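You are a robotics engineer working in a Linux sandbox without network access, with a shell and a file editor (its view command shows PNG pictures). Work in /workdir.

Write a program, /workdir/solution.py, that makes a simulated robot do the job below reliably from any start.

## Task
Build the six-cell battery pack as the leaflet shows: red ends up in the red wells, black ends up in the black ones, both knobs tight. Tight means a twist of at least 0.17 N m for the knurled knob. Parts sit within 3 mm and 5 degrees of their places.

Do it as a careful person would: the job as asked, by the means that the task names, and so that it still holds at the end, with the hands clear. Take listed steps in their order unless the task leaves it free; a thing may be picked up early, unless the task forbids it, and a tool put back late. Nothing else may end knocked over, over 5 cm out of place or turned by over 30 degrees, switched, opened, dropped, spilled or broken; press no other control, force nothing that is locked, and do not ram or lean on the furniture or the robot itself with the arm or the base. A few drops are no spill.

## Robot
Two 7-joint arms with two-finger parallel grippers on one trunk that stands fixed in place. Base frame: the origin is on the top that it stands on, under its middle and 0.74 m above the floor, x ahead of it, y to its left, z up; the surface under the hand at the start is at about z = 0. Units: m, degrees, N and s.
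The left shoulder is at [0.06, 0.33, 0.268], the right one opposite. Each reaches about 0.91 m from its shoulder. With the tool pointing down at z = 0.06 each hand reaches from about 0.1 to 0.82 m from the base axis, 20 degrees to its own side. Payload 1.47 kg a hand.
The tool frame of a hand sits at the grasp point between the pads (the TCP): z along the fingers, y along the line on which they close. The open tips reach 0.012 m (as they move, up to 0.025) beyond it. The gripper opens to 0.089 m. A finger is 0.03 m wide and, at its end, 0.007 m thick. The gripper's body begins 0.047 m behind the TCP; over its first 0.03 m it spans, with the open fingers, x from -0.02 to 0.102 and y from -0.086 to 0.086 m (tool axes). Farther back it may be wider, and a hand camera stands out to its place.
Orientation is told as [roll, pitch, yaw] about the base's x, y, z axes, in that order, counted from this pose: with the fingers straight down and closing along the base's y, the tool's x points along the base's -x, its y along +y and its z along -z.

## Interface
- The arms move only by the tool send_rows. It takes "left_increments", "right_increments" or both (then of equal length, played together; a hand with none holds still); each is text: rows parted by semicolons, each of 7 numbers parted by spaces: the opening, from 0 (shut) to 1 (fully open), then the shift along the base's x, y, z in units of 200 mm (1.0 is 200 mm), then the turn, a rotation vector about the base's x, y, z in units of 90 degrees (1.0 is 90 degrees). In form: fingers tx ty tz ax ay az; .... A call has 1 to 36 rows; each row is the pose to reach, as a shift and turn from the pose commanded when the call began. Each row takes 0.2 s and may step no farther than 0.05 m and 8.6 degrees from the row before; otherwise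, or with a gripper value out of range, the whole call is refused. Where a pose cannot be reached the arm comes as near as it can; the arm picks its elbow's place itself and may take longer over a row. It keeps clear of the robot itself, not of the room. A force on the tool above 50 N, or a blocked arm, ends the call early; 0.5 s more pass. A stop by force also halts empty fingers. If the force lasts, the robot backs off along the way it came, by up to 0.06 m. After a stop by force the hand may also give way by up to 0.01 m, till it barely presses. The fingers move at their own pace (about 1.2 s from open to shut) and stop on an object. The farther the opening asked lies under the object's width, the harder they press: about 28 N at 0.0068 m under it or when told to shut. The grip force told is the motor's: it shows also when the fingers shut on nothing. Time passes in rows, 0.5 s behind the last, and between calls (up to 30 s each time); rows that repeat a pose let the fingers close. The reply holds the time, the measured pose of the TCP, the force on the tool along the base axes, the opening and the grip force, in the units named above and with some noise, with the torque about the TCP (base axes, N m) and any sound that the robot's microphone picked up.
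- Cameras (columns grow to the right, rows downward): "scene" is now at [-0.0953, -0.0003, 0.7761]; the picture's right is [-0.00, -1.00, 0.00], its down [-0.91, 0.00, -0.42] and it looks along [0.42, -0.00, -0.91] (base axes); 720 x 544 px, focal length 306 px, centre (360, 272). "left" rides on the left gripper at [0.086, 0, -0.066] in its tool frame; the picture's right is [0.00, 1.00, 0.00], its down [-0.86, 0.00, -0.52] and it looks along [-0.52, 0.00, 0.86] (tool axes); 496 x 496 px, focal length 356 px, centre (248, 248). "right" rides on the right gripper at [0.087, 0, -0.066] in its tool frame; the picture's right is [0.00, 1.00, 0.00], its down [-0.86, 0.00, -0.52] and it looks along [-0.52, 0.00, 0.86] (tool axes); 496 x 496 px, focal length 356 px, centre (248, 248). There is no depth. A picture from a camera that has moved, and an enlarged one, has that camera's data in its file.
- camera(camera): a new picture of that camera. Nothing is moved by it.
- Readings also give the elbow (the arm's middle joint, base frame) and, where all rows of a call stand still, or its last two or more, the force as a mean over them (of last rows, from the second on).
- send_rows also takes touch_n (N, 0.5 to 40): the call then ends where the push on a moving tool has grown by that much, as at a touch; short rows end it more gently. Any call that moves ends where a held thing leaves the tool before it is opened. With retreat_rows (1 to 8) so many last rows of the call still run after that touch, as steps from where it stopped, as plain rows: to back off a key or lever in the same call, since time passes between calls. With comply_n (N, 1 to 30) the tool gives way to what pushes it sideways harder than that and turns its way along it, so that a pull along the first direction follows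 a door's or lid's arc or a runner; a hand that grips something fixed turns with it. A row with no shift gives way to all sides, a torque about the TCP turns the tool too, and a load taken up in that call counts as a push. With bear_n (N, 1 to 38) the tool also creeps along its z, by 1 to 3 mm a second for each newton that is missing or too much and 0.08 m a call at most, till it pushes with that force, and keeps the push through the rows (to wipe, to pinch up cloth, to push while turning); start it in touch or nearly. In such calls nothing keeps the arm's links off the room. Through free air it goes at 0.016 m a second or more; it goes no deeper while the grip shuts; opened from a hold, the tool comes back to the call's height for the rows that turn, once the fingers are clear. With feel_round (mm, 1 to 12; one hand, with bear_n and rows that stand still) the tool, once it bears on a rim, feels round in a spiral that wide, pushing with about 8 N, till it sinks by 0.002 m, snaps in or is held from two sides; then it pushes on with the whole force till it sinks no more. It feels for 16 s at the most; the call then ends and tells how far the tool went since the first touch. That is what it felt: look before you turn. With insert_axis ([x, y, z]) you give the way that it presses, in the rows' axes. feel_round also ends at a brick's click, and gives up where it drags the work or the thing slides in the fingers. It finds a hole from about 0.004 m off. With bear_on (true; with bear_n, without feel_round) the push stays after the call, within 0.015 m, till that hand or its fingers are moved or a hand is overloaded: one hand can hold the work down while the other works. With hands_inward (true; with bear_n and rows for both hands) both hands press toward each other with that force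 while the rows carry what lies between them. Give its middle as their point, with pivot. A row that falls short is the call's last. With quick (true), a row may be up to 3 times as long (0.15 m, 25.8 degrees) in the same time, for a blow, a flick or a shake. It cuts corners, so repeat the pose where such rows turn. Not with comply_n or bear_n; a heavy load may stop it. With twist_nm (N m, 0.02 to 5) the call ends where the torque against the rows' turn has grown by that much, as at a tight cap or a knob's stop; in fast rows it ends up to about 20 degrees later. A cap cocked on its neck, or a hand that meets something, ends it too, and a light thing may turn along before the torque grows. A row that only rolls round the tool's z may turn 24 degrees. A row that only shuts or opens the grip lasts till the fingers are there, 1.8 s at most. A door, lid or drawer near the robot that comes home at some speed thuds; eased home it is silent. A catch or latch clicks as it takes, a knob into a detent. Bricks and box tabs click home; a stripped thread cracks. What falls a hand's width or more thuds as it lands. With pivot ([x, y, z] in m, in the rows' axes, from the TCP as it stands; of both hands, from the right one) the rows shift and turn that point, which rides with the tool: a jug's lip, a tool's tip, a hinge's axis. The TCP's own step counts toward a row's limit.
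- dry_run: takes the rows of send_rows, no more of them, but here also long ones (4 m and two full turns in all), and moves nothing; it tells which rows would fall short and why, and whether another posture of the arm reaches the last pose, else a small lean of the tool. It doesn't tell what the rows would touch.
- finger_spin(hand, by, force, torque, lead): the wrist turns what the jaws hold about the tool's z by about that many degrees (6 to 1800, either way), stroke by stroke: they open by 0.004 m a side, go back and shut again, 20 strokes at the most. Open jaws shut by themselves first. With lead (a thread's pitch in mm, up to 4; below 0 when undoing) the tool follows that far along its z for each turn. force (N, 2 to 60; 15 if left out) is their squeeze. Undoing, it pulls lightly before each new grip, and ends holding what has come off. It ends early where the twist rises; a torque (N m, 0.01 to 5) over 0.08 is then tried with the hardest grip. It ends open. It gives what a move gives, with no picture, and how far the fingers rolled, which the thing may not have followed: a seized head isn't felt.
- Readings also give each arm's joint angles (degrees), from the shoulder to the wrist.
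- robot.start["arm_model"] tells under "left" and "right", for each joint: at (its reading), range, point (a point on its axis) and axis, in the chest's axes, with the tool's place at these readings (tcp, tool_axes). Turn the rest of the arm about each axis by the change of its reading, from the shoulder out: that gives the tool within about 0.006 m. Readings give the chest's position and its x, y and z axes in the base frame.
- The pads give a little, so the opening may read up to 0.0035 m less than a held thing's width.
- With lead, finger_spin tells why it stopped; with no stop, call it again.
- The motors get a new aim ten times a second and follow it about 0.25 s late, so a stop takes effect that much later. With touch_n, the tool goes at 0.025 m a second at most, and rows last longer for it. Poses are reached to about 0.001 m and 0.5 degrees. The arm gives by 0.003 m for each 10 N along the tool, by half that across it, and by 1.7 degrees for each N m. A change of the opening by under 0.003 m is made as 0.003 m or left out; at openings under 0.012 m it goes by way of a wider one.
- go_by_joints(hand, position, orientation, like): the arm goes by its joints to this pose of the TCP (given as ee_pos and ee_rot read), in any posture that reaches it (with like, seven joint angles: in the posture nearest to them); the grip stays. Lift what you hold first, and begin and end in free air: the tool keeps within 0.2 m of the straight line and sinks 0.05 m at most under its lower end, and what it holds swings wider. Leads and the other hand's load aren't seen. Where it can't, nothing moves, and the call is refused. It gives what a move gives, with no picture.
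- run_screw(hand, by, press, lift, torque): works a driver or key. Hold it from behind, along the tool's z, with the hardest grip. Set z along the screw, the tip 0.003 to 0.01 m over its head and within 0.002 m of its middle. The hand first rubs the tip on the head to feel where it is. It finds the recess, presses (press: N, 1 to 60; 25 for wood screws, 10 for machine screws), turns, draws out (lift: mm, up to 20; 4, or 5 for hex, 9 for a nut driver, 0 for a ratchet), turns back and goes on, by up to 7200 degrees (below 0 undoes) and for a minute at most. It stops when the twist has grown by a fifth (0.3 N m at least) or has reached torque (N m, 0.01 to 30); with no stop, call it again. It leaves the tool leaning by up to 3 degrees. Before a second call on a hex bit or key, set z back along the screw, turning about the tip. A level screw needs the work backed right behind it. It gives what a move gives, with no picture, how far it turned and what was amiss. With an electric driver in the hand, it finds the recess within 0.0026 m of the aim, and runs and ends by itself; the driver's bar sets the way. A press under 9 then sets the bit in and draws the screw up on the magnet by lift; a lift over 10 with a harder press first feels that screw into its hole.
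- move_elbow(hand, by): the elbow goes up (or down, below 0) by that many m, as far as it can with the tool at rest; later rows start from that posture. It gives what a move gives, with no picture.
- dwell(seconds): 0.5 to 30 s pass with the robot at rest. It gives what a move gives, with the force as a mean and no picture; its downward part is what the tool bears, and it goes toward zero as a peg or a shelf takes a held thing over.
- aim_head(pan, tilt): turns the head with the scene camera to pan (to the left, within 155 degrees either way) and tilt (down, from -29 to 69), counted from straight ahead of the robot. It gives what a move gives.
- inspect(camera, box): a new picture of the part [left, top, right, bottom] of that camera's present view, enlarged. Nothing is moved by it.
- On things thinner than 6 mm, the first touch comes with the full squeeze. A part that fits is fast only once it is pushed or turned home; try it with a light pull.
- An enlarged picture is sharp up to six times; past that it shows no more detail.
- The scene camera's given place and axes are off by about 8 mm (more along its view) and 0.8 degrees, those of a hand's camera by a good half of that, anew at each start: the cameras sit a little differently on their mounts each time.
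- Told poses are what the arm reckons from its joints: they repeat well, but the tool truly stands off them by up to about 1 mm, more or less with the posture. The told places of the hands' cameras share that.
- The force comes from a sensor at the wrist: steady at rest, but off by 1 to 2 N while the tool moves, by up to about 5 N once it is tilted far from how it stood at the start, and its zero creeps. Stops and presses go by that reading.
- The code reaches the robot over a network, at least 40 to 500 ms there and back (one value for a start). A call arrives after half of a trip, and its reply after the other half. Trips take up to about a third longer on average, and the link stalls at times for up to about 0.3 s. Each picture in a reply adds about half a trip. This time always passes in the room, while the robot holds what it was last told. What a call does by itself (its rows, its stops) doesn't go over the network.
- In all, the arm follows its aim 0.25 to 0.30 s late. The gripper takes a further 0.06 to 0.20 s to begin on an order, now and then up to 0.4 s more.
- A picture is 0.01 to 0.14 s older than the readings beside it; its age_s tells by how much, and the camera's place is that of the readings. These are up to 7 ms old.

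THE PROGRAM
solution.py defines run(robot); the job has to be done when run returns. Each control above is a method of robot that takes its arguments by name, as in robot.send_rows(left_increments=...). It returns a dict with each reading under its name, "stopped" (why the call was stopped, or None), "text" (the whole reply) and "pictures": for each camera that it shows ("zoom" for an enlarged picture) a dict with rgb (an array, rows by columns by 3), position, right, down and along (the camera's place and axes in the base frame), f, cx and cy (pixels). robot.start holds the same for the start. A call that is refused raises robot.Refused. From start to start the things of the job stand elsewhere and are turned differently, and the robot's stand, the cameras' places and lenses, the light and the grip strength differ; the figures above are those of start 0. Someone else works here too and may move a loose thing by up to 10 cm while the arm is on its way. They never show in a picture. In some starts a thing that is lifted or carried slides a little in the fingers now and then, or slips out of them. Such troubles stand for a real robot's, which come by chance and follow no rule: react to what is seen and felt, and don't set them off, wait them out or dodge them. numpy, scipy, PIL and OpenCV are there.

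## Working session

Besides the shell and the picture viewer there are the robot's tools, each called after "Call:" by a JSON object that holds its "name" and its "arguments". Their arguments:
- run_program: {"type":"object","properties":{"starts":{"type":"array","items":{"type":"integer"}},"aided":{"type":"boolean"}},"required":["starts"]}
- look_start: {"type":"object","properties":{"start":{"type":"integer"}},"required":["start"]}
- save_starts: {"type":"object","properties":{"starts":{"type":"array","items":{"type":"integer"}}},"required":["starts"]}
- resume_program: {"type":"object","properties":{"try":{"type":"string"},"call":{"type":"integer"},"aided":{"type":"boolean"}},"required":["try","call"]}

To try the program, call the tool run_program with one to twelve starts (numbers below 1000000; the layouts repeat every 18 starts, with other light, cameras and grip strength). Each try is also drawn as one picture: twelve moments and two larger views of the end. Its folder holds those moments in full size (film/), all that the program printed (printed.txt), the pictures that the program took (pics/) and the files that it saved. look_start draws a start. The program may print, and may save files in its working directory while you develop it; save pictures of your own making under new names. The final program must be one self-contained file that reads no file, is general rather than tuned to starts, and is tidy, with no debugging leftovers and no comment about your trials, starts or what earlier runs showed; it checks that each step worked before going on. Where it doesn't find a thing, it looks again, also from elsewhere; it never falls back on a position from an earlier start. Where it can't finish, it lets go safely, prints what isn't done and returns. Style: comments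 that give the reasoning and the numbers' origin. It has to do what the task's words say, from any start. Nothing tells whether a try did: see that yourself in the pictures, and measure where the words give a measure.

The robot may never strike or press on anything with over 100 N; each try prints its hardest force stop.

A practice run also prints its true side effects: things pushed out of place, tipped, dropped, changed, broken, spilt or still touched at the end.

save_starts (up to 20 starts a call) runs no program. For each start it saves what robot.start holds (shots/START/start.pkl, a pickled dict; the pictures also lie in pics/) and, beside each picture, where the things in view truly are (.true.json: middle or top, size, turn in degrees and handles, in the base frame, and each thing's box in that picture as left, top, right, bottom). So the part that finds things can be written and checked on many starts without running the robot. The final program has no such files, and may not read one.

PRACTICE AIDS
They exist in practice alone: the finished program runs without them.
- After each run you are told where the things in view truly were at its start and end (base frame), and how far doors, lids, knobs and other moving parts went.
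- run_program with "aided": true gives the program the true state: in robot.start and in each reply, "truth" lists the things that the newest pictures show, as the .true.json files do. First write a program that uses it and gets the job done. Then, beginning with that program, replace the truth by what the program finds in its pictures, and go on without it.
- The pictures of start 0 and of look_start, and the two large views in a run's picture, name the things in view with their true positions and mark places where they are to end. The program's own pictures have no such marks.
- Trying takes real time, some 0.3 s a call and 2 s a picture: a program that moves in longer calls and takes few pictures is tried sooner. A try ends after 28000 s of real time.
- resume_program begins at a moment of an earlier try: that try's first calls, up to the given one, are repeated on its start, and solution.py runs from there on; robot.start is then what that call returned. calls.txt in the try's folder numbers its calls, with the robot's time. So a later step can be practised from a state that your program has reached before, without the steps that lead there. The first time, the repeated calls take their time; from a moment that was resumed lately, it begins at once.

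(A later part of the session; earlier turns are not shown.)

```bash
cd /workdir; cat src/65_plan.py
```

```text
# ---------------------------------------------------------------- choosing grips

LEAST_ROOM = 1.2 * MM  # what the arm's steps and a close look may be off by together


class Seat:
    """A part's place in the pack, in the carrier's axes."""

    def __init__(self, name, kind, xy, z, mouth, flip=False):
        self.name, self.kind = name, kind
        self.up = -1 if flip else 1  # which way the part's own z points when it is in
        self.pose = pose(turn(X, 180 * flip), (*xy, z * MM))
        self.mouth = mouth * MM      # how far above its seat the part first meets the pack
        yaws = range(0, 360, 15) if kind.round else (0,) if kind is COVER else (0, 180)
        self.ways = np.array([pose(turn(Z, yaw) @ self.pose[:3, :3], self.pose[:3, 3]) for yaw in yaws])
        self.part = None

    def holds(self, part, carrier):
        """Whether the part sits here, well within the task's 3 mm and 5 degrees."""
        misses = np.array([apart(part.pose, way) for way in carrier @ self.ways])
        degrees = angle(part.pose[:3, 2], self.up * Z) if self.kind.round else misses[:, 1].min()
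        return part.kind is self.kind and misses[0, 0] < 2.5 * MM and degrees < 3.5


class Grip:
    """A way to take a part: the tool's pose in the part's axes, and how it comes in."""

    def __init__(self, tool, width, cost):
        self.tool, self.width, self.cost = tool, width, cost
        self.hand = self.opening = self.way_out = None
        self.target = None  # the part's pose where it is to be put


def grips(part, up, square):
    """The grips worth trying on the part as it lies, each with a cost for how poorly it holds.

    In a square grip the fingers lie along the part's axis and come from the end that is to be on top.
    """
    kind, R = part.kind, part.pose[:3, :3]
    if kind.round:
        level = R.T @ np.cross(Z, R[:, 2]) if abs(R[2, 2]) < 0.999 else R.T @ X
        closings = [turn(Z, a) @ unit(level * [1, 1, 0]) for a in range(0, 360, 15)]
    else:
        closings = [s * axis for axis, half in zip(np.eye(3), kind.half) if half < 0.03 for s in (1, -1)]
    out = []
    for closing in closings:
        c = R @ closing
        if abs(c[2]) > 0.6:
            continue
        # Where the pads can touch: a line on a round part, else a face less its rounded edges.
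        half = np.maximum((kind.half * Z if kind.round else kind.half * (1 - np.abs(closing))) - 0.7 * MM, 0)
        spacing = (1 if kind.round else 2) * MM
        touch = np.array(list(itertools.product(*(np.linspace(-h, h, 1 + int(2 * h / spacing)) for h in half))))
        if kind is BRIDGE:
            touch = touch[touch[:, 2] > -2.6 * MM]
        width = 2 * (kind.half[0] if kind.round else kind.half @ np.abs(closing))
        steepest = tool_axes(closing, -R[2])[:, 1]
        alongs = [turn(closing, lean) @ steepest for lean in range(-70, 71, 10)]
        if square or abs(closing[2]) < 0.5:
            alongs = [a for a in alongs if angle(a, -up * Z) > 3 and not square] + [-up * Z] * bool(abs(closing[2]) < 0.5)
        for along in alongs:
            lean = angle(R @ along, -Z)
            if lean > 71:
                continue
            axes = tool_axes(along, closing)
            x, _, z = (touch @ axes).T
            step = max(4 * MM, np.ptp(x) / 8)
            # Held far from its middle, a part would turn in the fingers when it meets the pack.
            steps = int(min(np.ptp(x) / 2 + 8 * MM, (0 if kind.round else 30 * MM) if square else 1) / step)
            for u in step * np.arange(-steps, steps + 1):
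                under = np.abs(x - u) < 13 * MM
                for depth in np.array([5, 7, 9, 11, 14, 20]) * MM if under.any() else ():
                    tip = z[under].min() + depth
                    held = under & (z < tip - 1.3 * MM)
                    length = np.hypot(np.ptp(x[held]), np.ptp(z[held]))
                    if length > 4 * MM:
                        cost = 12 * MM / min(length, 25 * MM) + 5 * MM / depth + abs(u) / (25 * MM) + lean / 40
                        tool = pose(axes, axes @ (u, 0, tip - tip_reach(width)))
                        out.append(Grip(tool, width, cost + 2 * abs(c[2])))
    return sorted(out, key=lambda grip: grip.cost)


def tightness(room):
    """A cost that grows as the room shrinks."""
    return np.where(room < LEAST_ROOM, np.inf, 4 * MM / np.clip(room, LEAST_ROOM, 12 * MM))


def way_clear(tools, width, part):
    """For each tool pose, the shift up in the fingers' own plane after which they clear the part by 10 mm."""
    ups = unit(Z - tools[:, 2:3, 1] * tools[:, :3, 1])
    tips = block((-16 * MM, -width / 2, 0), (16 * MM, width / 2, tip_reach(width)))
    lowest = np.einsum("nij,kj,ni->nk", tools[:, :3, :3], tips, ups).min(1) + (tools[:, :3, 3] * ups).sum(1)
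    return ups * ((apply(part.pose, part.kind.points) @ ups.T).max(0) - lowest + 10 * MM)[:, None]


def takeable(candidates, part, hands, world):
    """Those of the grips that a hand can get to, with the costs of getting there added."""
    others, out = world.solids(part), []
    for width in {grip.width for grip in candidates}:
        group = [grip for grip in candidates if grip.width == width]
        tools = part.pose @ np.array([grip.tool for grip in group])
        ways = way_clear(tools, width, part)
        cost, openings = np.full(len(group), np.inf), np.zeros(len(group))
        todo = np.flatnonzero(gripper(width - 2 * MM).room(tools, others, 2 * MM) > LEAST_ROOM)
        for gap, extra in ((6 * MM, 0), (3 * MM, 0.7)):
            opened, room = gripper(width + 2 * gap), np.zeros(len(group))
            room[todo] = 12 * MM
            for share in (0, 0.4, 1, 2):
                free = np.flatnonzero(room > LEAST_ROOM)
                on_way = tools[free]
                on_way[:, :3, 3] += share * ways[free]
                room[free] = np.minimum(room[free], opened.room(on_way, others))
                if share < 1:
                    room[free[opened.room(on_way, [part.solid()], 2 * MM) < 1.5 * MM]] = 0
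            better = tightness(room) + extra < cost
            cost[better], openings[better] = tightness(room)[better] + extra, width + 2 * gap
            todo = todo[cost[todo] > 1]
        free = np.flatnonzero(np.isfinite(cost))
        for hand in hands if len(free) else ():
            for k, strain in zip(free, hand.strain(tools[free], world)[0]):
                if np.isfinite(strain):
                    grip = copy.copy(group[k])
                    grip.hand, grip.opening, grip.way_out = hand, openings[k], ways[k]
                    grip.cost += cost[k] + strain
                    out.append(grip)
    return sorted(out, key=lambda grip: grip.cost)


def release_height(kind, tools, width, solids):
    """How far short of its seat each tool pose has to stop so that the opening fingers touch nothing, and its room."""
    short, room, todo = np.zeros(len(tools)), np.zeros(len(tools)), np.arange(len(tools))
    # Only a cell is guided deep enough (22 mm) to be let slide the rest of the way.
    for height in np.arange(0, 15 if kind is CELL else 1, 2) * MM:
        raised = tools[todo]
        raised[:, 2, 3] += height
        short[todo], room[todo] = height, gripper(width - 2 * MM, width + LET_GO).room(raised, solids)
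        todo = todo[room[todo] < 1.5 * MM]
    return short, room


def straight_in(part, seat, hands, world):
    """Grips with which the part can go from where it lies into its seat, the best first."""
    taken, targets = takeable(grips(part, seat.up, True), part, hands, world), world.carrier @ seat.ways
    for hand, width in {(grip.hand, grip.width) for grip in taken}:
        group = [grip for grip in taken if grip.hand is hand and grip.width == width]
        tools = np.concatenate([targets @ grip.tool for grip in group])
        _, first, same = np.unique(tools.round(4).reshape(-1, 16) + 0.0, axis=0, return_index=True, return_inverse=True)
        tools = tools[first]
        short, room = release_height(part.kind, tools, width, world.solids(part))
        strain, q = hand.strain(tools, world)
        cost = tightness(room) + short / (10 * MM) + strain
        if part.kind is KNOB:  # its thread is to be started in one turn of the wrist
            cost += np.maximum(0, 250 - hand.chain.wind(q[:, 6])) / 40
        # The camera sees most of the pack from one of its ends.
        cost += np.abs(tools[:, :3, 0] @ world.carrier[:3, 1]) / 2
        for grip, costs in zip(group, cost[same.reshape(len(group), -1)]):
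            grip.cost, grip.target = grip.cost + costs.min(), targets[costs.argmin()]
    return sorted((grip for grip in taken if np.isfinite(grip.cost)), key=lambda grip: grip.cost)


def rest_poses(kind, grip, top):
    """Ways to set down a part held with that tool pose: its own direction `top` up, or so nearly that it settles.

    Gives the cost and the part's turn for each. A flat part rights itself from 50 degrees or more, so 24 is safe.
    """
    tool, on_face = grip.tool, abs(top[2]) > 0.9
    slack = (0,) if kind is CELL and on_face else (0, 12, 24) if on_face or kind is CELL else (0, 8)
    fingers = gripper(grip.width, grip.width + 2 * LET_GO)
    out = []
    for off in slack:
        lean = angle(top, -tool[:3, 2])
        if lean - off < 71 and (off == 0 or lean > off):
            R = swing(turn(np.cross(top, -tool[:3, 2]) + 1e-9, off) @ top, Z)
            room = (fingers.points @ (R[2] @ tool[:3, :3]) - fingers.wants).min() + R[2] @ tool[:3, 3] + kind.depth(R)
            out.append((float(tightness(room)) + (lean - off) / 40 + off / 16, R))
    return [option for option in out if np.isfinite(option[0])]


def free_spot(kind, R, grip, world):
    """The best place and heading on the board at which to set the part down, turned by R; and its cost."""
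    spots = apply(world.board, [(x, y, BOARD - DECK) for x in np.arange(-0.28, 0.29, 0.02)
                                for y in np.arange(-0.06, 0.125, 0.02)])
    solids = world.solids()
    edge = np.minimum(0.31 - np.abs(apply(inv(world.board), spots)[:, 0]), apply(inv(world.board), spots)[:, 1] + 0.09)
    # Room all round lets the part settle and be taken again from any side.
    around = np.min([thing.distance(spots + 0.006 * Z) for thing in solids[2:]] + [edge + 0.008], 0)
    around -= kind.half[0] if kind is CELL and abs(R[2, 2]) > 0.9 else kind.size / 2
    best = np.argsort(-around)[:40]
    best = best[around[best] > (-0.02 if kind.size > 0.1 else 0.006)]
    if not len(best):
        return np.inf, None
    targets = np.array([pose(turn(Z, yaw) @ R, spots[k] + kind.depth(R) * Z) for k in best for yaw in range(0, 360, 30)])
    tools = targets @ grip.tool
    cost = np.repeat(0.025 / np.clip(around[best], 0.005, 0.04), 12) + grip.hand.strain(tools, world)[0]
    free = np.flatnonzero(np.isfinite(cost))
    # Things may stand a few millimetres off where the head's camera saw them.
    room = np.minimum(gripper(grip.width, grip.width + 2 * LET_GO).room(tools[free], solids[2:], 0.02),
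                      bulk(kind).room(targets[free], solids[2:], 0.02))
    cost[free] += tightness(room - 5 * MM) * 2
    return cost.min(), targets[cost.argmin()]


def by_way_of_board(part, seat, hands, world):
    """Yields grips with which the part can be set down on the board nearer to the way it goes in."""
    kind, top = part.kind, seat.up * Z
    now = part.pose[2, :3]  # the part's own direction that points up

    def sideways(grip):
        if kind.round:
            return unit(-grip.tool[:3, 2] * [1, 1, 0] + 1e-9)
        axis = Y if kind.size > 0.1 else X
        return -axis * np.sign(grip.tool[:3, 2] @ axis + 1e-9)

    # Right way up if a grip allows it; else onto its side; else just to a place with more room.
    tops = [lambda grip: top, sideways] + [lambda grip: -top] * bool(now @ top < -0.5)
    candidates = grips(part, seat.up, False)
    loose = world.loose
    for top_of in tops:
        options = []
        for grip in candidates:
            if abs(top_of(grip) @ grip.tool[:3, 1]) < 0.5 and angle(top_of(grip), -grip.tool[:3, 2]) < 95:
                options += [(grip.cost + cost, grip, R) for cost, R in rest_poses(kind, grip, top_of(grip))]
        options.sort(key=lambda option: option[0])
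        for first in range(0, min(len(options), 3000), 300):
            batch = []
            for cost, grip, R in options[first:first + 300]:
                batch.append(copy.copy(grip))
                batch[-1].cost, batch[-1].target = cost, R
            world.loose = [other for other in loose if other is not part]
            plans, tried = [], []
            for grip in takeable(batch, part, hands, world):
                # Grips that differ only in depth would find the same places.
                axes = grip.target @ grip.tool[:3, :3]
                if len(tried) < 8 and not any(hand is grip.hand and np.abs(axes[2] - row).max() < 0.1
                                              for hand, row in tried):
                    tried.append((grip.hand, axes[2]))
                    cost, grip.target = free_spot(kind, grip.target, grip, world)
                    grip.cost += cost
                    plans.append(grip)
            world.loose = loose
            yield from sorted((grip for grip in plans if np.isfinite(grip.cost)), key=lambda grip: grip.cost)


def push_plan(part, hands, world):
    """The hand, its first pose and the shift with which to push the part to more room; None if there is no way.

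    The shut fingers lean by 40 degrees, so that one corner of their tips dips 5 mm under the part's top:
    behind the part, or into one of the grid's holes.
    """
    kind, floor = part.kind, world.floor(part.middle)
    others = world.solids(part)
    points, corner = apply(part.pose, kind.points), np.array([-15.75 * MM, 0, tip_reach(0)])
    plans = []
    for way in ring(1, 0, n=12) if not world.over_pack(part.middle) else ():
        slide = 25 * MM * way
        starts = [part.middle + way * (((points - part.middle) @ way).min() - 10 * MM)]
        if kind is GRID and part.tilt < 10:
            starts = apply(part.pose, [(*well, 0) for well in WELLS])
        rooms = bulk(kind).room([shifted(part.pose, share * slide) for share in (0, 0.3, 0.6, 1)],
                                others[2 if floor else 1:], 0.03)
        if world.floor(part.middle + 1.5 * slide) != floor or rooms.min() < min(rooms[0], 5 * MM) - MM:
            continue
        for start, side in itertools.product(starts, (90, -90)):
            R = upright(heading(way) + side) @ turn(Y, 40)
            tool = pose(R, np.append(start[:2], points[:, 2].max() - 5 * MM) - R @ corner)
            room = gripper(0).room([shifted(tool, share * slide) for share in (0, 0.5, 1)], others).min()
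            askew = abs(np.cross(start - part.middle, way)[2])
            plans.append((tightness(room) - rooms[-1] / (3 * MM) + askew / (10 * MM), tool, slide))
    options = [(cost + strain, hand, tool, slide) for hand in hands if plans
               for (cost, tool, slide), strain in zip(plans, hand.strain(np.array([p[1] for p in plans]), world)[0])]
    cost, *plan = min(options, key=lambda option: option[0], default=[np.inf])
    return plan if np.isfinite(cost) else None
```

```bash
cd /workdir; cat src/70_station.py src/75_handle.py
```

```text
# ---------------------------------------------------------------- moving about and looking

class Station:
    """The robot at its table: both hands, the head's camera, and what they have found."""

    def __init__(self, robot):
        self.readings = dict(robot.start)
        self.hands = [Hand(robot, side, self.readings) for side in ("left", "right")]
        self.world = None
        self.head_mount, self.head_white = np.eye(4), np.zeros(2)
        DEV.job = self  # DEV

    # -- moving

    def park(self, hand):
        if apart(hand.pose, hand.rest)[0] > 0.02:
            self.travel(hand, hand.rest)
        if hand.askew > 15 and not hand.load:
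            with contextlib.suppress(Trouble):
                hand.straighten()

    def make_way(self, hand):
        """Parks the other hand, and this one too if its arm has to be straightened."""
        for other in self.hands:
            if other is not hand or hand.askew > 50 and not hand.load:
                self.park(other)

    def travel(self, hand, goal):
        """Takes the hand up, across and down to the goal, no higher than it takes to clear everything."""
        if goal is not hand.rest:
            self.make_way(hand)
        start, joints = hand.pose, hand.read("joint angles")
        height = hand.rest[2, 3]
        if self.world is not None:
            fingers, solids = gripper(round(hand.opening, 2), round(hand.asked, 2)), self.world.solids()
            bodies = [(fingers, np.eye(4))] + ([(bulk(hand.load.kind), hand.load.pose)] if hand.load else [])
            # Someone may stand a cell anywhere meanwhile: stay over a standing cell's top in any case.
            sag = min((apply(at, cloud.points) @ T[2, :3]).min() for cloud, at in bodies for T in (start, goal))
            height = BOARD + 82 * MM - sag
            while height < hand.rest[2, 3]:
                across = np.array(hand.route(start, joints, goal, height)[1])
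                if all(cloud.room(across @ at, solids).min() > 10 * MM for cloud, at in bodies):
                    break
                height += 0.015
        up, across, down = hand.route(start, joints, goal, height)
        # Near the table the hand feels its way, which is slower.
        high = [T for T in down if T[2, 3] > CRUISE - MM and not hand.load]
        stop = hand.play(up + across + high) or hand.play(down[len(high):], touch_n=5)
        if stop:
            raise Trouble(f"the {hand.side} arm was stopped on its way: {stop}")

    # -- looking

    def head_look(self, point=None, span=0.4):
        """A picture of the head's camera, enlarged round the point if one is given."""
        call = self.hands[0].call
        if point is None:
            view = self.head = View(call("camera", camera="scene")["pictures"]["scene"], self.head_mount)
        else:
            box = zoom_box(self.head, point, span)
            view = View(call("inspect", camera="scene", box=box)["pictures"]["zoom"], self.head_mount)
        view.white = self.head_white
        DEV.view("scene", view)  # DEV
        return view

    def vantage(self, part, hands, seen_from=()):
        """The hand and the pose for a clear look at the part, from another side than the earlier ones."""
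        world = self.world
        poses = np.array([over(part.middle, yaw, slant, height) for yaw in range(0, 360, 30)
                          for slant in (15, 34) for height in (CRUISE, CRUISE + 0.06, CRUISE + 0.13)])
        eyes = (poses @ CAMERA)[:, :3, 3]
        marks = apply(part.pose, bulk(part.kind).points[::5])
        blockers = [(piece, inv(at), grow) for piece, at, grow in world.blockers(part, part.middle)]
        cost = 8 * np.linalg.norm(eyes - part.middle, axis=1)
        for k, eye in enumerate(eyes):
            hidden = [piece.hides(apply(back, eye), apply(back, marks), grow) for piece, back, grow in blockers]
            cost[k] += 8 * np.any(hidden, axis=0).mean()
            cost[k] += sum(max(0, 40 - angle(eye - part.middle, e - part.middle)) / 6 for e in seen_from)
        cost[gripper(OPEN).room(poses, world.solids()) < 10 * MM] = np.inf
        options = []
        for hand in hands:
            strain, q = hand.strain(poses, world)
            total = cost + strain + np.abs(q - hand.read("joint angles")).max(1) / 120
            options.append((total.min(), hand, poses[total.argmin()]))
        least, hand, goal = min(options, key=lambda option: option[0])
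        if np.isinf(least):
            raise Trouble(f"no hand can look at the {part.kind.name}")
        return hand, goal

    def find_kit(self):
        for hand in self.hands:
            self.park(hand)
        for pan in (None, 0, 30, -30):
            if pan is not None:
                self.hands[0].call("aim_head", pan=pan, tilt=62)
            board = find_board(self.head_look())
            if board is not None:
                carrier, score = find_carrier(self.head_look(board[:3, 3], 0.25), levelled(board, DECK))
                DEV.log("kit", DEV.P(board), DEV.P(carrier), score)  # DEV
                if score > 0.6:
                    self.world = World(levelled(carrier, DECK), [hand.chain.shoulder for hand in self.hands])
                    return
        raise Trouble("the kit's board and carrier were not found")

    def true_hand(self, hand, first):
        """Finds how the hand's camera sits on its mount, from its own fingers and the carrier."""
        world, carrier_views, finger_views = self.world, [], []
        outward = heading(world.carrier[:3, 3] - hand.chain.shoulder)
        for yaw, height in ((80, 0.16), (0, 0.21), (-80, 0.16)):
            self.travel(hand, over(world.carrier[:3, 3], outward + yaw * hand.out, 28, height))
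            carrier_views.append(hand.look(world.carrier[:3, 3], 0.17))
        # Over the light table the black fingers stand out best.
        self.park(hand)
        for opening, span in ((40 * MM, 0.1), (OPEN, 0.2)):
            hand.fingers(opening)
            view = hand.look(hand.pose[:3, 3], span)
            view.fingers = []
            finger_views.append((view, finger_shape(hand.opening)))
        tries = [true_camera(pose(None, z * Z), world.carrier, finger_views, [], (9, 6, 4, 2.5, 1.5))
                 for z in (-9 * MM, 0, 9 * MM)]
        mount = max(tries, key=lambda t: t[2])[0]
        carrier_views[-1].pose = carrier_views[-1].told @ mount
        carrier = find_carrier(carrier_views[-1], world.carrier)[0]
        mount, carrier, score = true_camera(mount, carrier, finger_views, carrier_views, (5, 3, 2, 1.2, 0.8))
        DEV.log("mount", hand.side, mount[:3, 3] / MM, np.degrees(rotvec(mount[:3, :3])), DEV.P(carrier), score)  # DEV
        if score < 0.6:
            raise Trouble(f"the {hand.side} camera could not be trued")
        if first:
            world.board = world.carrier = levelled(carrier, DECK)
            self.red_wells = red_wells(carrier_views[1], carrier)
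        # Each arm's reckoning is off by a millimetre or so: count both from where the carrier stands.
        hand.mount, hand.white = mount, white_of(carrier_views[1], carrier)
        hand.bias = hand.bias + world.carrier[:3, 3] - carrier[:3, 3]
        hand.offset[:3] += world.carrier[:3, 3] - carrier[:3, 3]

    def true_head(self):
        """Sets the head's camera right by the board and the carrier, whose place the hands have measured."""
        board = self.world.board
        views = [self.head_look(apply(board, (x, 0.03, 0))) for x in (-0.17, 0.17)]
        near = find_carrier(self.head_look(board[:3, 3], 0.25), board)[0]
        seen, score = fit(BOARD_SHAPE + CARRIER, near, views, (8, 5, 3, 2, 1.5), (0.02, 0.02, 0.02, 1, 1, 2), 5)
        DEV.log("head", DEV.P(seen), score)  # DEV
        if score > 0.5:
            self.head_white = white_of(views[0], seen)
            self.head.pose = board @ inv(seen) @ self.head.pose
            self.head_mount = inv(self.head.told) @ self.head.pose

    def survey(self, span=0.44):
        """Finds the loose parts afresh with the head's camera, the arms out of its way."""
        for hand in self.hands:
            self.park(hand)
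        world = self.world
        world.loose = [part for part in world.loose if world.over_pack(part.middle)]  # too hidden to find again
        depth = world.board[0, 3] + 0.14  # from the robot to the leaflets
        for x in sorted(np.arange(-0.27, span, 0.27) if span < 0.5 else np.arange(-0.54, span, 0.27), key=abs):
            spot(self.head_look(np.append(depth / 2 + 0.03, apply(world.board, (x, 0, -0.02))[1:]), depth), world, span)
        DEV.log("survey", *[p.kind.name[:2] + DEV.P(p.pose) for p in world.loose])  # DEV

    def look_round(self, part, span):
        """Two pictures of the part from different sides, by the hand that sees it best."""
        hands, views = self.hands, []
        for _ in range(2):
            hand, goal = self.vantage(part, hands, [view.eye for view in views])
            hands, hand.asked = [hand], OPEN
            self.travel(hand, goal)
            views.append(hand.look(part.middle, span))
        return views

    def search(self, kind):
        """Looks for a part that the head's camera does not show: farther out, then from above with the hands."""
        world = self.world

        def found():
            return any(part.kind is kind for part in world.loose)

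        self.survey()
        if not found():
            self.survey(0.8)
        for x, y in itertools.product((0, -0.2, 0.2, -0.4, 0.4), (0.1, -0.08)):
            if found():
                return
            place = Part(GRID, world.board @ pose(None, (x, y, BOARD - DECK)))
            with contextlib.suppress(Trouble):
                for view in self.look_round(place, 1.0):
                    spot(view, world, 0.8)

    def examine(self, part):
        """Measures a part from two sides with a hand's camera; looks over its neighbours too."""
        world, views = self.world, self.look_round(part, max(0.15, part.kind.size + 0.06))
        found = identify(part.kind, [Sighting(view, world, part) for view in views], part.middle, 0.018, world, part)
        if part in world.loose:
            world.loose.remove(part)
        if found is None:
            raise Trouble(f"the {part.kind.name} is not where it was seen")
        DEV.log("examined", part.kind.name, DEV.P(found.pose), "%.2f" % found.score, "was", DEV.P(part.pose))  # DEV
        world.loose.append(found)
        for other in world.loose[:-1]:
            if all(view.inside(view.project(other.middle), 40) for view in views):
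                better = identify(other.kind, [Sighting(view, world, other) for view in views], other.middle, 0.012,
                                  world, other)
                other.pose = (better or other).pose
        return found


def over(point, yaw, slant, height):
    """The upright tool pose at that height from which the camera sees the point `slant` degrees off plumb."""
    R = upright(yaw)
    back = (height - CAMERA[2, 3] - point[2]) * np.tan(np.radians(slant)) - CAMERA[0, 3]
    return pose(R, (*(point + back * R[:, 0])[:2], height))
# ---------------------------------------------------------------- taking and putting

CREEP = 0.005  # m/s: the arm stops 0.25 s late and gives 0.3 mm per N, so a touch at this speed ends 4 N harder
# Offsets at which a part that does not go in is tried again, the nearest first: mm along x and y, and degrees.
SEARCH = sorted(itertools.product(range(-2, 3), range(-2, 3), (0, -0.5, 0.5)),
                key=lambda s: np.hypot(s[0], s[1]) + 2.4 * abs(s[2]))
TIGHT, TIGHT_ENOUGH = 0.25, 0.2  # N m: the task asks for 0.17, and the wrist's sensor is off by a few hundredths
LEAD = 0.8 * MM  # M5
ON_PACK = (4, 3, 2, 1), (0.5 * MM, 0.5 * MM, 5 * MM, 2, 2, 2)  # for confirm(): wells and studs fix all but the height


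class Handler(Station):
    """Takes parts, measures them in the fingers, and puts them down."""

    def confirm(self, hand, part, reaches, firm):
        """The part where one more picture shows it, close to where it should be; None if it is not there."""
        view = hand.look(part.middle, part.kind.size + 0.05)
        view.blockers = self.world.blockers(part, part.middle)
        T, score = fit(part.kind.shape, part.pose, [view], reaches, firm)
        DEV.log("confirm", DEV.D(T, part.pose), "%.2f" % score)  # DEV
        return Part(part.kind, T, score) if score > SURE else None

    def pick(self, part, grip):
        hand, kind = grip.hand, part.kind
        hand.asked = grip.opening
        self.travel(hand, shifted(part.pose @ grip.tool, grip.way_out))
        # A last look from here: the part may have been moved, and the arm errs here as it will at the grip.
        lean = 1e-3 if np.abs(part.pose[2, :3]).max() > 0.9999 else 1
        seen = self.confirm(hand, part, (3, 2, 1.2, 0.8), (3 * MM, 3 * MM, 0.3 * MM, lean, lean, 2))
        if seen is None or apart(seen.pose, part.pose)[0] > 4 * MM:
            raise Trouble(f"the {kind.name} has moved")
        goal = seen.pose @ grip.tool
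        hand.settle(shifted(goal, grip.way_out))
        hover = hand.pose
        if not hand.feel(-grip.way_out, 0.015, 3.5):
            hand.settle(goal, tip_reach(grip.width) * Z, 0.02)
            hand.fingers(0)
        # The pads give by up to 3.5 mm.
        if hand.asked or not -4.5 * MM < hand.opening - grip.width < 2 * MM:
            hand.fingers(grip.opening)
            hand.go(hover, 0.04)
            hand.missed.append(goal)
            raise Trouble(f"the fingers did not close on the {kind.name}")
        self.world.loose.remove(part)
        # Closing has drawn the part to the middle and squared it to the pads.
        held = inv(hand.pose) @ seen.pose
        R = swing(held[:3, :3] @ grip.tool[:3, 1], Y) @ held[:3, :3]
        hand.load, hand.width = Part(kind, pose(R, held[:3, 3] * [1, 0, 1])), grip.width
        hand.shift(grip.way_out)
        self.weigh_up(hand)

    def weigh_up(self, hand):
        """Measures where the held part sits in the fingers, and whether it has slid since the last look."""
        load = hand.load
        view = hand.look(apply(hand.pose, load.middle), load.kind.size + 0.04).seen_from_tool()
        # The pads fix the part along their y, and about their x and z; it can only slide between them.
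        T, score = fit(load.kind.shape, load.pose, [view], (1.5, 1, 0.7), (0.7 * MM, 0.2 * MM, 0.3 * MM, 0.3, 0.7, 0.3))
        tries = [fit(load.kind.shape, shifted(load.pose, view.down * by * MM), [view], (4, 3, 2, 1.2, 0.7),
                     (1.5 * MM, 0.2 * MM, 3 * MM, 0.3, 6, 0.3)) for by in (0, 4, 8)]
        slid, better = max(tries, key=lambda t: t[1])
        DEV.held(load, T, score, slid, better)  # DEV
        if better > score + 0.1:
            T, score = slid, better
        if score < SURE or not hand.holds():
            raise Trouble(f"the {load.kind.name} does not sit in the fingers as it should")
        load.pose = T

    def let_go(self, hand, gap):
        """Opens the fingers by that much and draws them clear; returns the part, which is then a loose one."""
        part = Part(hand.load.kind, hand.pose @ hand.load.pose)
        hand.fingers(hand.width + gap)
        hand.load = None
        self.world.loose.append(part)
        hand.shift(way_clear(hand.pose[None], hand.width, part)[0], 0.03)
        return part

    def set_down(self, hand, target):
        """Lowers the held part from over the target till it touches the board, and leaves it there."""
        hand.settle(shifted(target @ inv(hand.load.pose), 15 * MM * Z))
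        hand.feel(-20 * MM * Z, CREEP, 2.5)
        DEV.log("set down at", DEV.D(hand.pose @ hand.load.pose, target))  # DEV
        self.let_go(hand, 2 * LET_GO)

    def carry(self, hand, target, height):
        """Brings the held part to that height over the target, and sees how it sits in the fingers there."""
        self.travel(hand, shifted(target @ inv(hand.load.pose), height * Z))
        self.weigh_up(hand)

    def sight_pack(self, hand):
        """The carrier's pose as this arm, in this posture, reckons it."""
        world = self.world
        view = hand.look(world.carrier[:3, 3] + (world.top - DECK) / 2 * Z, 0.17)
        view.blockers = world.blockers(CARRIER, world.carrier[:3, 3]) + view.held
        T, score = fit(CARRIER, world.carrier, [view], (2.5, 1.5, 1, 0.7), (2 * MM, 2 * MM, 0.3 * MM, 0.01, 0.01, 1))
        DEV.log("carrier", DEV.D(T, world.carrier), "%.2f" % score)  # DEV
        return T if score > SURE else world.carrier

    def line_up(self, hand, seat, target):
        """Brings the held part to 3 mm over the mouth of its seat; returns the tool's pose with the part seated."""
        world, kind, load = self.world, seat.kind, hand.load
        entry = max(seat.mouth, world.top - target[2, 3] + kind.half[2] if kind is CELL else 0)
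        end = -seat.up * kind.half[2] * Z  # the end that goes in first
        self.carry(hand, target, entry + 10 * MM)
        if entry > seat.mouth + 10 * MM:  # it passes between other cells, 4 mm from each
            hand.settle(shifted(target @ inv(load.pose), (entry + 5 * MM) * Z), apply(load.pose, end))
            if hand.feel((seat.mouth + 3 * MM - entry) * Z, 0.02, 3.5):
                raise Trouble(f"the {kind.name} met something above its place")
            self.weigh_up(hand)
        goal = self.sight_pack(hand) @ inv(world.carrier) @ target @ inv(load.pose)
        hand.settle(shifted(goal, (seat.mouth + 3 * MM) * Z), apply(load.pose, end), 0.02)
        DEV.log("miss", (apply(hand.pose @ load.pose, end) - apply(goal @ load.pose, end))[:2] / MM, DEV.D(hand.pose, goal))  # DEV
        return goal

    def insert(self, hand, seat, target):
        """Lowers the held part into its seat, as far as the fingers have room; feels for the way where it catches."""
        goal = self.line_up(hand, seat, target)
        short = release_height(seat.kind, (target @ inv(hand.load.pose))[None], hand.width, self.world.solids())[0][0]
        first, free = hand.pose, hand.force
        at, untried = SEARCH[0], [s for s in SEARCH[1:] if not (seat.kind.round and s[2])]
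        for _ in range(24):
            hand.feel((goal[2, 3] + (short or -3 * MM) - hand.pose[2, 3]) * Z, CREEP)
            DEV.log("peck", at, "short %d left %.1f" % (short / MM, (hand.pose[2, 3] - goal[2, 3]) / MM), DEV.D(hand.pose, first))  # DEV
            if hand.pose[2, 3] - goal[2, 3] < short + min(2.5 * MM, seat.mouth / 2):
                return
            # Press with about 6 N: a chamfer then leads the part in, or at least tells which way to go.
            hand.shift(-2 * MM * Z, CREEP)
            push = hand.force - free
            DEV.log("press", push, np.array(hand.read("moment")) * 100)  # DEV
            if push[2] > 2.5:
                hint = (*np.add(at[:2], np.round(unit(push[:2]))), at[2])
                at = untried.pop(untried.index(hint) if np.hypot(*push[:2]) > 0.8 and hint in untried else 0)
                hand.shift(4 * MM * Z, 0.02)
                hand.go(pose(turn(Z, at[2]) @ first[:3, :3], (*first[:2, 3] + np.array(at[:2]) * MM, hand.pose[2, 3])))
        raise Trouble(f"the {seat.kind.name} does not go in")

    def start_thread(self, hand, seat, target):
        """Sets the held knob on its stud and turns it till a light pull shows that the thread has taken."""
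        self.line_up(hand, seat, target)
        first = hand.pose
        for at in [s for s in SEARCH if not s[2]][:9]:
            hand.settle(shifted(first, np.array(at) * MM), speed=0.02)
            above, free = hand.pose, hand.force
            if not hand.feel(-8 * MM * Z, CREEP):
                raise Trouble("the knob missed its stud")
            hand.shift(-1 * MM * Z, CREEP)
            DEV.log("stud", at, DEV.D(hand.pose @ hand.load.pose, target), hand.force - free)  # DEV
            angles = np.arange(7, min(300, hand.chain.wind(hand.read("joint angles")[6]) - 15), 7)
            turns = [hand.load.pose @ pose(turn(Z, -a)) @ inv(hand.load.pose) for a in angles]
            stop = hand.play([hand.pose @ T for T in turns])
            DEV.log("turned", angles[-1], hand.force - free, stop)  # DEV
            hand.shift(2 * MM * Z, CREEP)
            pull = free[2] - hand.force[2]
            DEV.log("pull", pull)  # DEV
            if stop is None and pull > 2:
                hand.shift(-1 * MM * Z, CREEP)
                return
            hand.shift(3 * MM * Z, CREEP)
            hand.play([above @ T for T in turns[::-1]])
        raise Trouble("the knob's thread does not take")

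    def screw_on(self, hand, seat, target):
        """Screws the held knob onto its stud; returns it as a loose part, still to be checked."""
        self.start_thread(hand, seat, target)
        knob, hand.load = Part(KNOB, hand.pose @ hand.load.pose), None
        self.world.loose.append(knob)
        self.run_down(hand, knob.middle)
        hand.shift(20 * MM * Z)
        return knob

    def run_down(self, hand, axis):
        """Spins the knob between the fingers till it is tight; `axis` is a point on its stud."""
        slips = []
        for _ in range(10):  # it has six turns to go
            stop = hand.call("finger_spin", hand=hand.side, by=720, force=20, torque=TIGHT, lead=LEAD / MM)["stopped"]
            hand.asked = hand.opening
            if stop:
                # Weak fingers slip round the knob before TIGHT is reached; the reply tells at what twist.
                slips += [float(twist) for twist in re.findall(r"about (\d+\.\d+) N m", stop)]
                if "rose to the torque" in stop or len(slips) > 1 and max(slips) >= TIGHT_ENOUGH:
                    return
                if not 0 < len(slips) < 3:
                    raise Trouble(f"the knob could not be turned: {stop}")
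            # The strokes leave the tool leaning by a degree or so.
            hand.settle(pose(upright(heading(hand.pose[:3, 0])), (*axis[:2], hand.pose[2, 3])), speed=0.02)
        raise Trouble("the knob does not get tight")

    def tighten(self, knob):
        """Takes a knob that is already on its stud and runs it down."""
        world = self.world
        plans = takeable(grips(knob, 1, True), knob, self.hands, world)
        if not plans:
            raise Trouble("the knob on the stud cannot be reached")
        grip = plans[0]
        hand, hand.asked = grip.hand, grip.opening
        self.travel(hand, shifted(knob.pose @ grip.tool, grip.way_out))
        seen = self.confirm(hand, knob, *ON_PACK)
        if seen is None:
            raise Trouble("the knob is not on its stud")
        hand.settle(shifted(levelled(seen.pose, seen.middle[2]) @ grip.tool, grip.way_out))
        if hand.feel(-grip.way_out, 0.015, 3.5):
            raise Trouble("a finger met something beside the knob")
        self.run_down(hand, seen.middle)
        hand.shift(grip.way_out)

    def nudge(self, part):
        """Pushes a part that the fingers cannot get round to where it has more room, with a corner of their tips."""
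        plan = push_plan(part, self.hands, self.world)
        if plan is None:
            raise Trouble(f"the {part.kind.name} cannot be taken where it lies")
        hand, tool, slide = plan
        hand.asked = 0
        self.travel(hand, shifted(tool, 15 * MM * Z))
        hand.settle(shifted(tool, 15 * MM * Z))
        if not hand.feel(-15 * MM * Z, CREEP):
            hand.feel(slide, 0.01, 4)
            DEV.log("nudged", slide / MM, hand.force)  # DEV
            part.pose = shifted(part.pose, 0.8 * slide)
        hand.shift(20 * MM * Z)
```

```bash
cd /workdir; cat src/80_job.py src/60_find.py
```

```text
# ---------------------------------------------------------------- the job

class Job(Handler):
    """Builds the pack step by step, checks each part, and starts afresh from a look after any trouble."""

    def __init__(self, robot):
        super().__init__(robot)
        self.steps = []
        self.tight = False
        self.in_work = None  # the part last chosen
        self.vexing = []     # places where a part gave trouble; others are tried first

    def leaflet(self):
        """The leaflet's steps in its order, each a list of seats. Heights in mm over the carrier's top face."""
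        cells = [[Seat(f"the cell in well {k + 1}", CELL, WELLS[k], 13, 22, flip=not red)
                  for k in range(6) if self.red_wells[k] == red] for red in (True, False)]
        return cells + [[Seat("the grid", GRID, (0, 0), 44.5, 38)],
                        [Seat(f"bridge {k + 1}", BRIDGE, ((k - 1) * PITCH, 0), 54.5, 3) for k in range(3)],
                        [Seat("the cover", COVER, (0, 0), 65.5, 15)],
                        [Seat(f"knob {k + 1}", KNOB, POSTS[k], 77, 5) for k in range(2)]]

    def choose(self, seat):
        """The loose part to see to next: one left on the pack, else the one that lies most as the seat wants it."""
        world = self.world
        if not any(part.kind is seat.kind for part in world.loose):
            self.search(seat.kind)
        parts = [part for part in world.loose if part.kind is seat.kind]
        if not parts:
            raise Trouble(f"no {seat.kind.name} was found")
        return max(parts, key=lambda part: 9 * world.over_pack(part.middle) + seat.up * part.pose[2, 2]
                   - 0.5 * sum(np.linalg.norm(part.middle - place) < 0.02 for place in self.vexing))

    def in_reach(self, plans, part):
        """The first of the planned grips that the robot itself says it can carry out."""
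        known = {hand: len(hand.missed) for hand in self.hands}
        for grip in plans:
            hand, stops = grip.hand, np.array([part.pose @ grip.tool, grip.target @ grip.tool])
            if not alike(stops, hand.missed[known[hand]:]).any():
                self.make_way(hand)
                if hand.reaches(*stops):
                    return grip
                hand.missed.append(stops[1] if hand.reaches(stops[0]) else stops[0])
        return None

    def accept(self, part, seats):
        """Counts the part as built in if it sits in one of the seats."""
        for seat in seats:
            if seat.holds(part, self.world.carrier):
                self.world.loose.remove(part)
                self.world.built.append(part)
                seat.part = part
                for hand in self.hands:
                    hand.missed.clear()
                DEV.log("DONE", seat.name, DEV.P(inv(self.world.carrier) @ part.pose))  # DEV
                return True
        return False

    def advance(self, seats):
        """Moves one part: into the first of these empty seats, or to where it can be taken for that."""
        world, seat = self.world, seats[0]
        self.in_work = self.choose(seat)
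        part = self.examine(self.in_work)
        if self.accept(part, seats):
            return
        if part.kind is KNOB and part.tilt < 8 and any(
                apart(part.pose, world.carrier @ s.pose)[0] < s.mouth + 2 * MM for s in seats):
            self.tighten(part)
            return
        grip = self.in_reach(straight_in(part, seat, self.hands, world), part)
        if grip is None:
            self.stage(part, seat)
            return
        DEV.log("DIRECT", DEV.G(grip, part))  # DEV
        hand = grip.hand
        self.pick(part, grip)
        if seat.kind is KNOB:
            part = self.screw_on(hand, seat, grip.target)
        else:
            self.insert(hand, seat, grip.target)
            part = self.let_go(hand, LET_GO)
        part.pose = grip.target
        seen = self.confirm(hand, part, *ON_PACK)
        if seen:
            part.pose = seen.pose
            self.accept(part, seats)

    def stage(self, part, seat):
        """Sets a part that cannot go straight in down on the board, better turned or with more room round it."""
        grip = self.in_reach(by_way_of_board(part, seat, self.hands, self.world), part)
        if grip is None:
            self.nudge(part)
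            return
        DEV.log("STAGE", DEV.G(grip, part))  # DEV
        self.pick(part, grip)
        self.carry(grip.hand, grip.target, 15 * MM)
        self.set_down(grip.hand, grip.target)

    def review(self, seats):
        """Looks at the pack from two sides; a part that is not in its seat counts as a loose one again."""
        world = self.world
        views = self.look_round(Part(GRID, shifted(world.carrier, (world.top - DECK) * Z)), 0.17)
        for seat in [seat for seat in seats if seat.part]:
            part = seat.part
            for view in views:
                view.blockers = world.blockers(part, part.middle)
            part.pose, score = fit(part.kind.shape, part.pose, views, (3, 2, 1.5, 1), (3 * MM,) * 3 + (3,) * 3)
            DEV.log("review", seat.name, DEV.P(inv(world.carrier) @ part.pose), "%.2f" % score)  # DEV
            if score < SURE or not seat.holds(part, world.carrier):
                world.built.remove(part)
                world.loose.append(part)
                seat.part = None

    def free_hands(self):
        """Sets down what a hand still holds."""
        for hand in self.hands:
            if hand.holds():
                grip = Grip(inv(hand.load.pose), hand.width, 0)
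                grip.hand, R = hand, (hand.pose @ hand.load.pose)[:3, :3]
                k = np.abs(R[2]).argmax()
                for R in (swing(R[:, k], np.sign(R[2, k]) * Z) @ R, R):
                    cost, target = free_spot(hand.load.kind, R, grip, self.world)
                    if np.isfinite(cost):
                        self.travel(hand, shifted(target @ grip.tool, 15 * MM * Z))
                        self.set_down(hand, target)
                        break
                else:
                    raise Trouble(f"there is no room to set the {hand.load.kind.name} down")
            hand.load = None

    def recover(self, seats):
        """Frees the hands after a trouble and looks over the table again."""
        world = self.world
        if self.in_work:
            self.vexing.append(self.in_work.middle)
        fell_in = any(hand.load and not hand.holds() and world.over_pack(hand.pose[:3, 3]) for hand in self.hands)
        self.free_hands()
        self.survey()
        if fell_in and not any(world.over_pack(part.middle) for part in world.loose):
            world.loose.append(Part(seats[0].kind, world.carrier @ seats[0].pose))

    def do_step(self, step):
        upset = False
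        self.survey()
        # A part may take a push, two turns by way of the board and its insertion; the rest is for troubles.
        for _ in range(6 * len(step) + 12):
            seats = [seat for seat in step if seat.part is None]
            try:
                if upset:
                    self.recover(seats)
                    upset = False
                if seats:
                    self.advance(seats)
                    continue
                self.review(step)
                if all(seat.part for seat in step):
                    return
            except Trouble as trouble:
                print(f"Trying again: {trouble}.")
                DEV.trouble(trouble)  # DEV
                upset = True
        raise Trouble(f"a {step[0].kind.name} could not be put in")

    def build(self):
        retry(self.find_kit)
        for hand in self.hands:
            retry(self.true_hand, hand, hand is self.hands[0])
        retry(self.true_head)
        self.steps = self.leaflet()
        for step in self.steps:
            self.do_step(step)
        # Tightening one knob takes load off the other, so each is tried once more.
        for seat in self.steps[-1]:
            retry(self.tighten, seat.part)
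        self.tight = True
        DEV.end(self)  # DEV

    def finish(self):
        """Leaves the hands empty and clear, and tells what is not done."""
        for action in (self.free_hands, *(functools.partial(self.park, hand) for hand in self.hands)):
            try:
                retry(action)
            except Trouble as trouble:
                print(f"While clearing the hands: {trouble}.")
        missing = [seat.name for step in self.steps for seat in step if seat.part is None]
        if self.tight and not missing:
            print("The pack is built and both knobs are tight.")
        else:
            print("Not done:", ", ".join(missing) or ("the last check of the knobs" if self.steps else "the whole pack"))


def retry(action, *arguments):
    """Tries the action up to three times."""
    for _ in range(2):
        try:
            return action(*arguments)
        except Trouble as trouble:
            print(f"Trying again: {trouble}.")
            DEV.trouble(trouble)  # DEV
    return action(*arguments)


def run(robot):
    job = Job(robot)
    try:
        job.build()
    except Trouble as trouble:
        print(f"Stopped: {trouble}.")
        DEV.log("GAVE UP", trouble)  # DEV
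    job.finish()
# ---------------------------------------------------------------- finding the parts

SURE = 0.5  # a true part scores 0.7 or more, a wrong guess under 0.4


def fill(mask, uv, value=1):
    cv2.fillConvexPoly(mask, cv2.convexHull(np.round(uv * 8).astype(np.int32)), value, shift=3)


def painted(shape, T, view, scale, corner, size):
    """The shape as the view would show it: each pixel holds its piece's number plus one."""
    eye, out = apply(inv(T), view.eye), np.zeros(size[::-1], np.uint8)
    # The pieces are stacked along the part's z, so that gives the order in which they hide each other.
    for k in sorted(range(len(shape)), key=lambda k: shape[k].middle[2] * np.sign(eye[2])):
        piece = shape[k]
        if piece.facing is None or (eye - piece.middle) @ piece.facing > 0:
            fill(out, (view.project(apply(T, piece.points)) + 0.5) * scale - 0.5 - corner, k + 1)
    return out


class Sighting:
    """A view's evidence for each colour: 1 where it shows, below 0 where not, 0 where a known thing explains it."""

    def __init__(self, view, world, but=None):
        self.view = view
        self.evidence = {tint: np.where(mask, 1, -0.7).astype(np.float32) for tint, mask in view.paints().items()}
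        for piece, T, _ in view.fingers:
            self.explain(piece.points, T, self.evidence)
        self.explain(CARRIER[2].points, world.carrier, ["gold"])
        self.explain(CARRIER[1].points, world.carrier, ["red", "dark"])
        for part in world.built + world.loose:
            if part is not but:
                self.account(part)

    def explain(self, points, T, tints):
        world = apply(T, points)
        if ((world - self.view.eye) @ self.view.pose[:3, 2]).min() > 0.01:
            mask = np.zeros(self.view.size[::-1], np.uint8)
            fill(mask, self.view.project(world))
            width = 2 * int(1.5 * self.view.per_mm(world.mean(0))) + 3
            mask = cv2.dilate(mask, np.ones((width, width), np.uint8)) > 0
            for tint in tints:
                self.evidence[tint][mask] = 0

    def account(self, part):
        self.explain(part.kind.points, part.pose, {p.tint for p in part.kind.shape} & set(self.evidence))

    def matcher(self, kind, near, slack):
        """A function that slides a stance's picture about the point: it gives the best line of sight and its merit."""
        view = self.view
        tints = sorted({piece.tint for piece in kind.shape} & set(self.evidence))
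        per_mm = view.per_mm(near)
        scale = min(1.0, 44 * MM / kind.size / per_mm)
        half, play = (int(np.ceil(v / MM * per_mm * scale)) + 2 for v in (0.62 * kind.size, slack))
        middle = np.round((view.project(near) + 0.5) * scale - 0.5)
        small = [cv2.resize(self.evidence[t], None, fx=scale, fy=scale, interpolation=cv2.INTER_AREA) for t in tints]
        shift = np.column_stack([np.eye(2), half + play - middle])
        window = cv2.warpAffine(np.dstack(small), shift, (2 * (half + play) + 1,) * 2)
        # Marks that are only shades (holes, bare metal) say nothing about colour.
        table = np.array([[0] * len(tints)] + [[t == p.tint and (p.facing is None or t != "dark") for t in tints]
                                               for p in kind.shape], np.float32)

        def match(R):
            stamp = table[painted(kind.shape, pose(R, near), view, scale, middle - half, (2 * half + 1,) * 2)]
            _, merit, _, at = cv2.minMaxLoc(cv2.matchTemplate(window, stamp, cv2.TM_CCORR))
            return unit(view.ray(view.project(near) + (np.array(at) - play) / scale)), merit / (per_mm * scale) ** 2

        return match

    def agreement(self, kind, T):
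        """How much of the part's main body (mm^2) has its colour, and how much of it should show."""
        view, main = self.view, kind.shape[0]
        rows, columns = np.nonzero(painted(kind.shape, T, view, 1, 0, view.size) == 1)
        stride = len(rows) // 500 + 1
        rows, columns = rows[::stride], columns[::stride]
        rays = view.ray(np.column_stack([columns, rows]))
        depth = main.crossing(apply(inv(T), view.eye), rays @ T[:3, :3], 0.5 * MM)[0]
        evidence = self.evidence[main.tint][rows, columns][view.sees(view.eye + rays * depth[:, None])]
        return np.array([(evidence > 0).sum(), (evidence != 0).sum()]) * stride / view.per_mm(T[:3, 3]) ** 2


def identify(kind, sightings, near, slack, world, but=None, floor=None):
    """The part of that kind near the point, by its likeliest stances fitted to the edges; None if there is none."""
    views = [sighting.view for sighting in sightings]
    matchers = [sighting.matcher(kind, near, slack) for sighting in sightings]
    guesses = []
    for R in kind.stances:
        rays, merits = zip(*(match(R) for match in matchers))
        # Lines of sight are good to about 1 mm; the height at which the part would rest, to about 6 mm.
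        across = [np.eye(3) - np.outer(ray, ray) for ray in rays]
        H, g = sum(across) + np.diag([0, 0, 1 / 36]), sum(A @ view.eye for A, view in zip(across, views))
        p = np.linalg.solve(H, g + Z * (BOARD + kind.depth(R)) / 36)
        lowest = apply(pose(R, p), kind.points[np.argmin(kind.points @ R[2])])
        level = np.abs(R[2]).max() > 0.98
        under = floor or world.floor(p if level else lowest)
        p = np.linalg.solve(H, g + Z * (under + kind.depth(R)) / 36)
        miss = sum(np.linalg.norm(A @ (p - view.eye)) for A, view in zip(across, views))
        # One view cannot tell a lean from its mirror image; in doubt, a part lies level.
        guesses.append((sum(merits) * (1.08 if level else 1) / (1 + (miss / (12 * MM)) ** 2), pose(R, p)))
    guesses.sort(key=lambda guess: -guess[0])
    for view in views:
        view.blockers = world.blockers(but, near)
    most, best = guesses[0][0], None
    guesses = [(merit, T) for merit, T in guesses[:5] if merit > max(40, 0.8 * most)]
    for merit, T in guesses + ([(max(most, 40), but.pose)] if but else []):
        firm = (0.01, 0.01, 0.003, 6, 6, 15) if len(views) == 1 else (0.01, 0.01, 0.01, 20, 20, 20)
        T, score = fit(kind.shape, T, views, (4, 3, 2, 1.5, 1), firm, 3 if len(views) == 1 else 6)
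        coloured, shown = np.sum([sighting.agreement(kind, T) for sighting in sightings], 0)
        score *= min(1, coloured / max(0.65 * shown, 1))
        # Better a guess that explains much of the picture than one that fits a corner of it.
        worth = score * np.sqrt(coloured * merit)
        if coloured > 60 and (best is None or worth > best[0]):
            best = (worth, Part(kind, T, score))
    DEV.guess(kind, near, best and best[1])  # DEV
    if best is None or best[1].score < SURE:
        return None
    return laid_flat(face_up(best[1], views), views)


def face_up(part, views):
    """Tells a knob's two faces apart: only its underside has a dark hole, 5 mm wide."""
    if part.kind is KNOB:
        view, side = max(itertools.product(views, (1, -1)),
                         key=lambda o: o[1] * unit(o[0].eye - part.middle) @ part.pose[:3, 2])
        middle, face = (view.colours(view.project(apply(part.pose, lathe([(r, 6.5 * side) for r in radii]) * MM))).sum(1)
                        for radii in ((0.6, 1.3), (3.9, 4.4, 9)))
        DEV.hole(np.median(middle) / np.median(face))  # DEV
        if (np.median(middle) < 0.7 * np.median(face)) == (side > 0):
            part.pose = part.pose @ pose(turn(X, 180))
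    return part


def laid_flat(part, views):
    """A part that seems nearly level most likely is level: fit it again, knowing that."""
    R = part.pose[:3, :3]
    k = np.abs(R[2]).argmax()
    lean = angle(R[:, k], np.sign(R[2, k]) * Z)
    if lean < 15 and (k == 2 or not part.kind.round):
        level = pose(swing(R[:, k], np.sign(R[2, k]) * Z) @ R, part.middle)
        T, score = fit(part.kind.shape, level, views, (1.5, 1), (0.01, 0.01, 0.002, 1e-3, 1e-3, 10))
        if score > part.score - (15 - lean) / 120:
            part.pose, part.score = T, max(score, part.score)
    return part


def spot(view, world, span):
    """Adds the parts that the view shows within `span` to either side of the carrier and that are not yet known."""
    sighting = Sighting(view, world)
    per_mm = view.per_mm(view.on_level(view.size / 2, BOARD))
    for kind in KINDS:
        evidence = sighting.evidence[kind.shape[0].tint]
        untried = np.ones(evidence.shape, bool)
        while sum(part.kind is kind for part in world.built) < kind.count:
            width = 2 * int((1.5 if kind.size < 0.1 else 1) * per_mm) + 1
            mask = cv2.morphologyEx(((evidence > 0) & untried).astype(np.uint8), cv2.MORPH_OPEN,
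                                    np.ones((width, width), np.uint8))
            _, labels, stats, middles = cv2.connectedComponentsWithStats(mask)
            least = (70 if kind.size < 0.1 else 700) * per_mm ** 2
            whole = (stats[:, :2] > 2).all(1) & (stats[:, :2] + stats[:, 2:4] < view.size - 2).all(1)
            blobs = [k for k in np.argsort(-stats[:, 4]) if k and whole[k] and stats[k, 4] > least
                     and view.ray(middles[k])[2] < -0.3 and world.within(view.on_level(middles[k], 0.05), span)]
            if not blobs:
                break
            k = blobs[0]
            slack = min(0.06, 0.3 * stats[k, 2:4].max() / per_mm * MM + 0.2 * kind.size)
            floors = [None] + [world.top] * world.over_pack(view.on_level(middles[k], world.top + 0.01))
            found = [identify(kind, [sighting], view.on_level(middles[k], (floor or 0) + 0.025), slack, world,
                              floor=floor) for floor in floors]
            found = [part for part in found if part and world.within(part.middle, span)
                     and all(other.solid().distance(part.middle) > 3 * MM for other in world.all(kind))]
            if found:
                world.loose.append(max(found, key=lambda part: part.score))
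                sighting.account(world.loose[-1])
            else:
                untried[labels == k] = False
        # The kit holds only so many of each: the poorest fits beyond that number are something else.
        spare = len(world.all(kind)) - kind.count
        for part in sorted((p for p in world.loose if p.kind is kind), key=lambda p: p.score)[:max(spare, 0)]:
            world.loose.remove(part)
```

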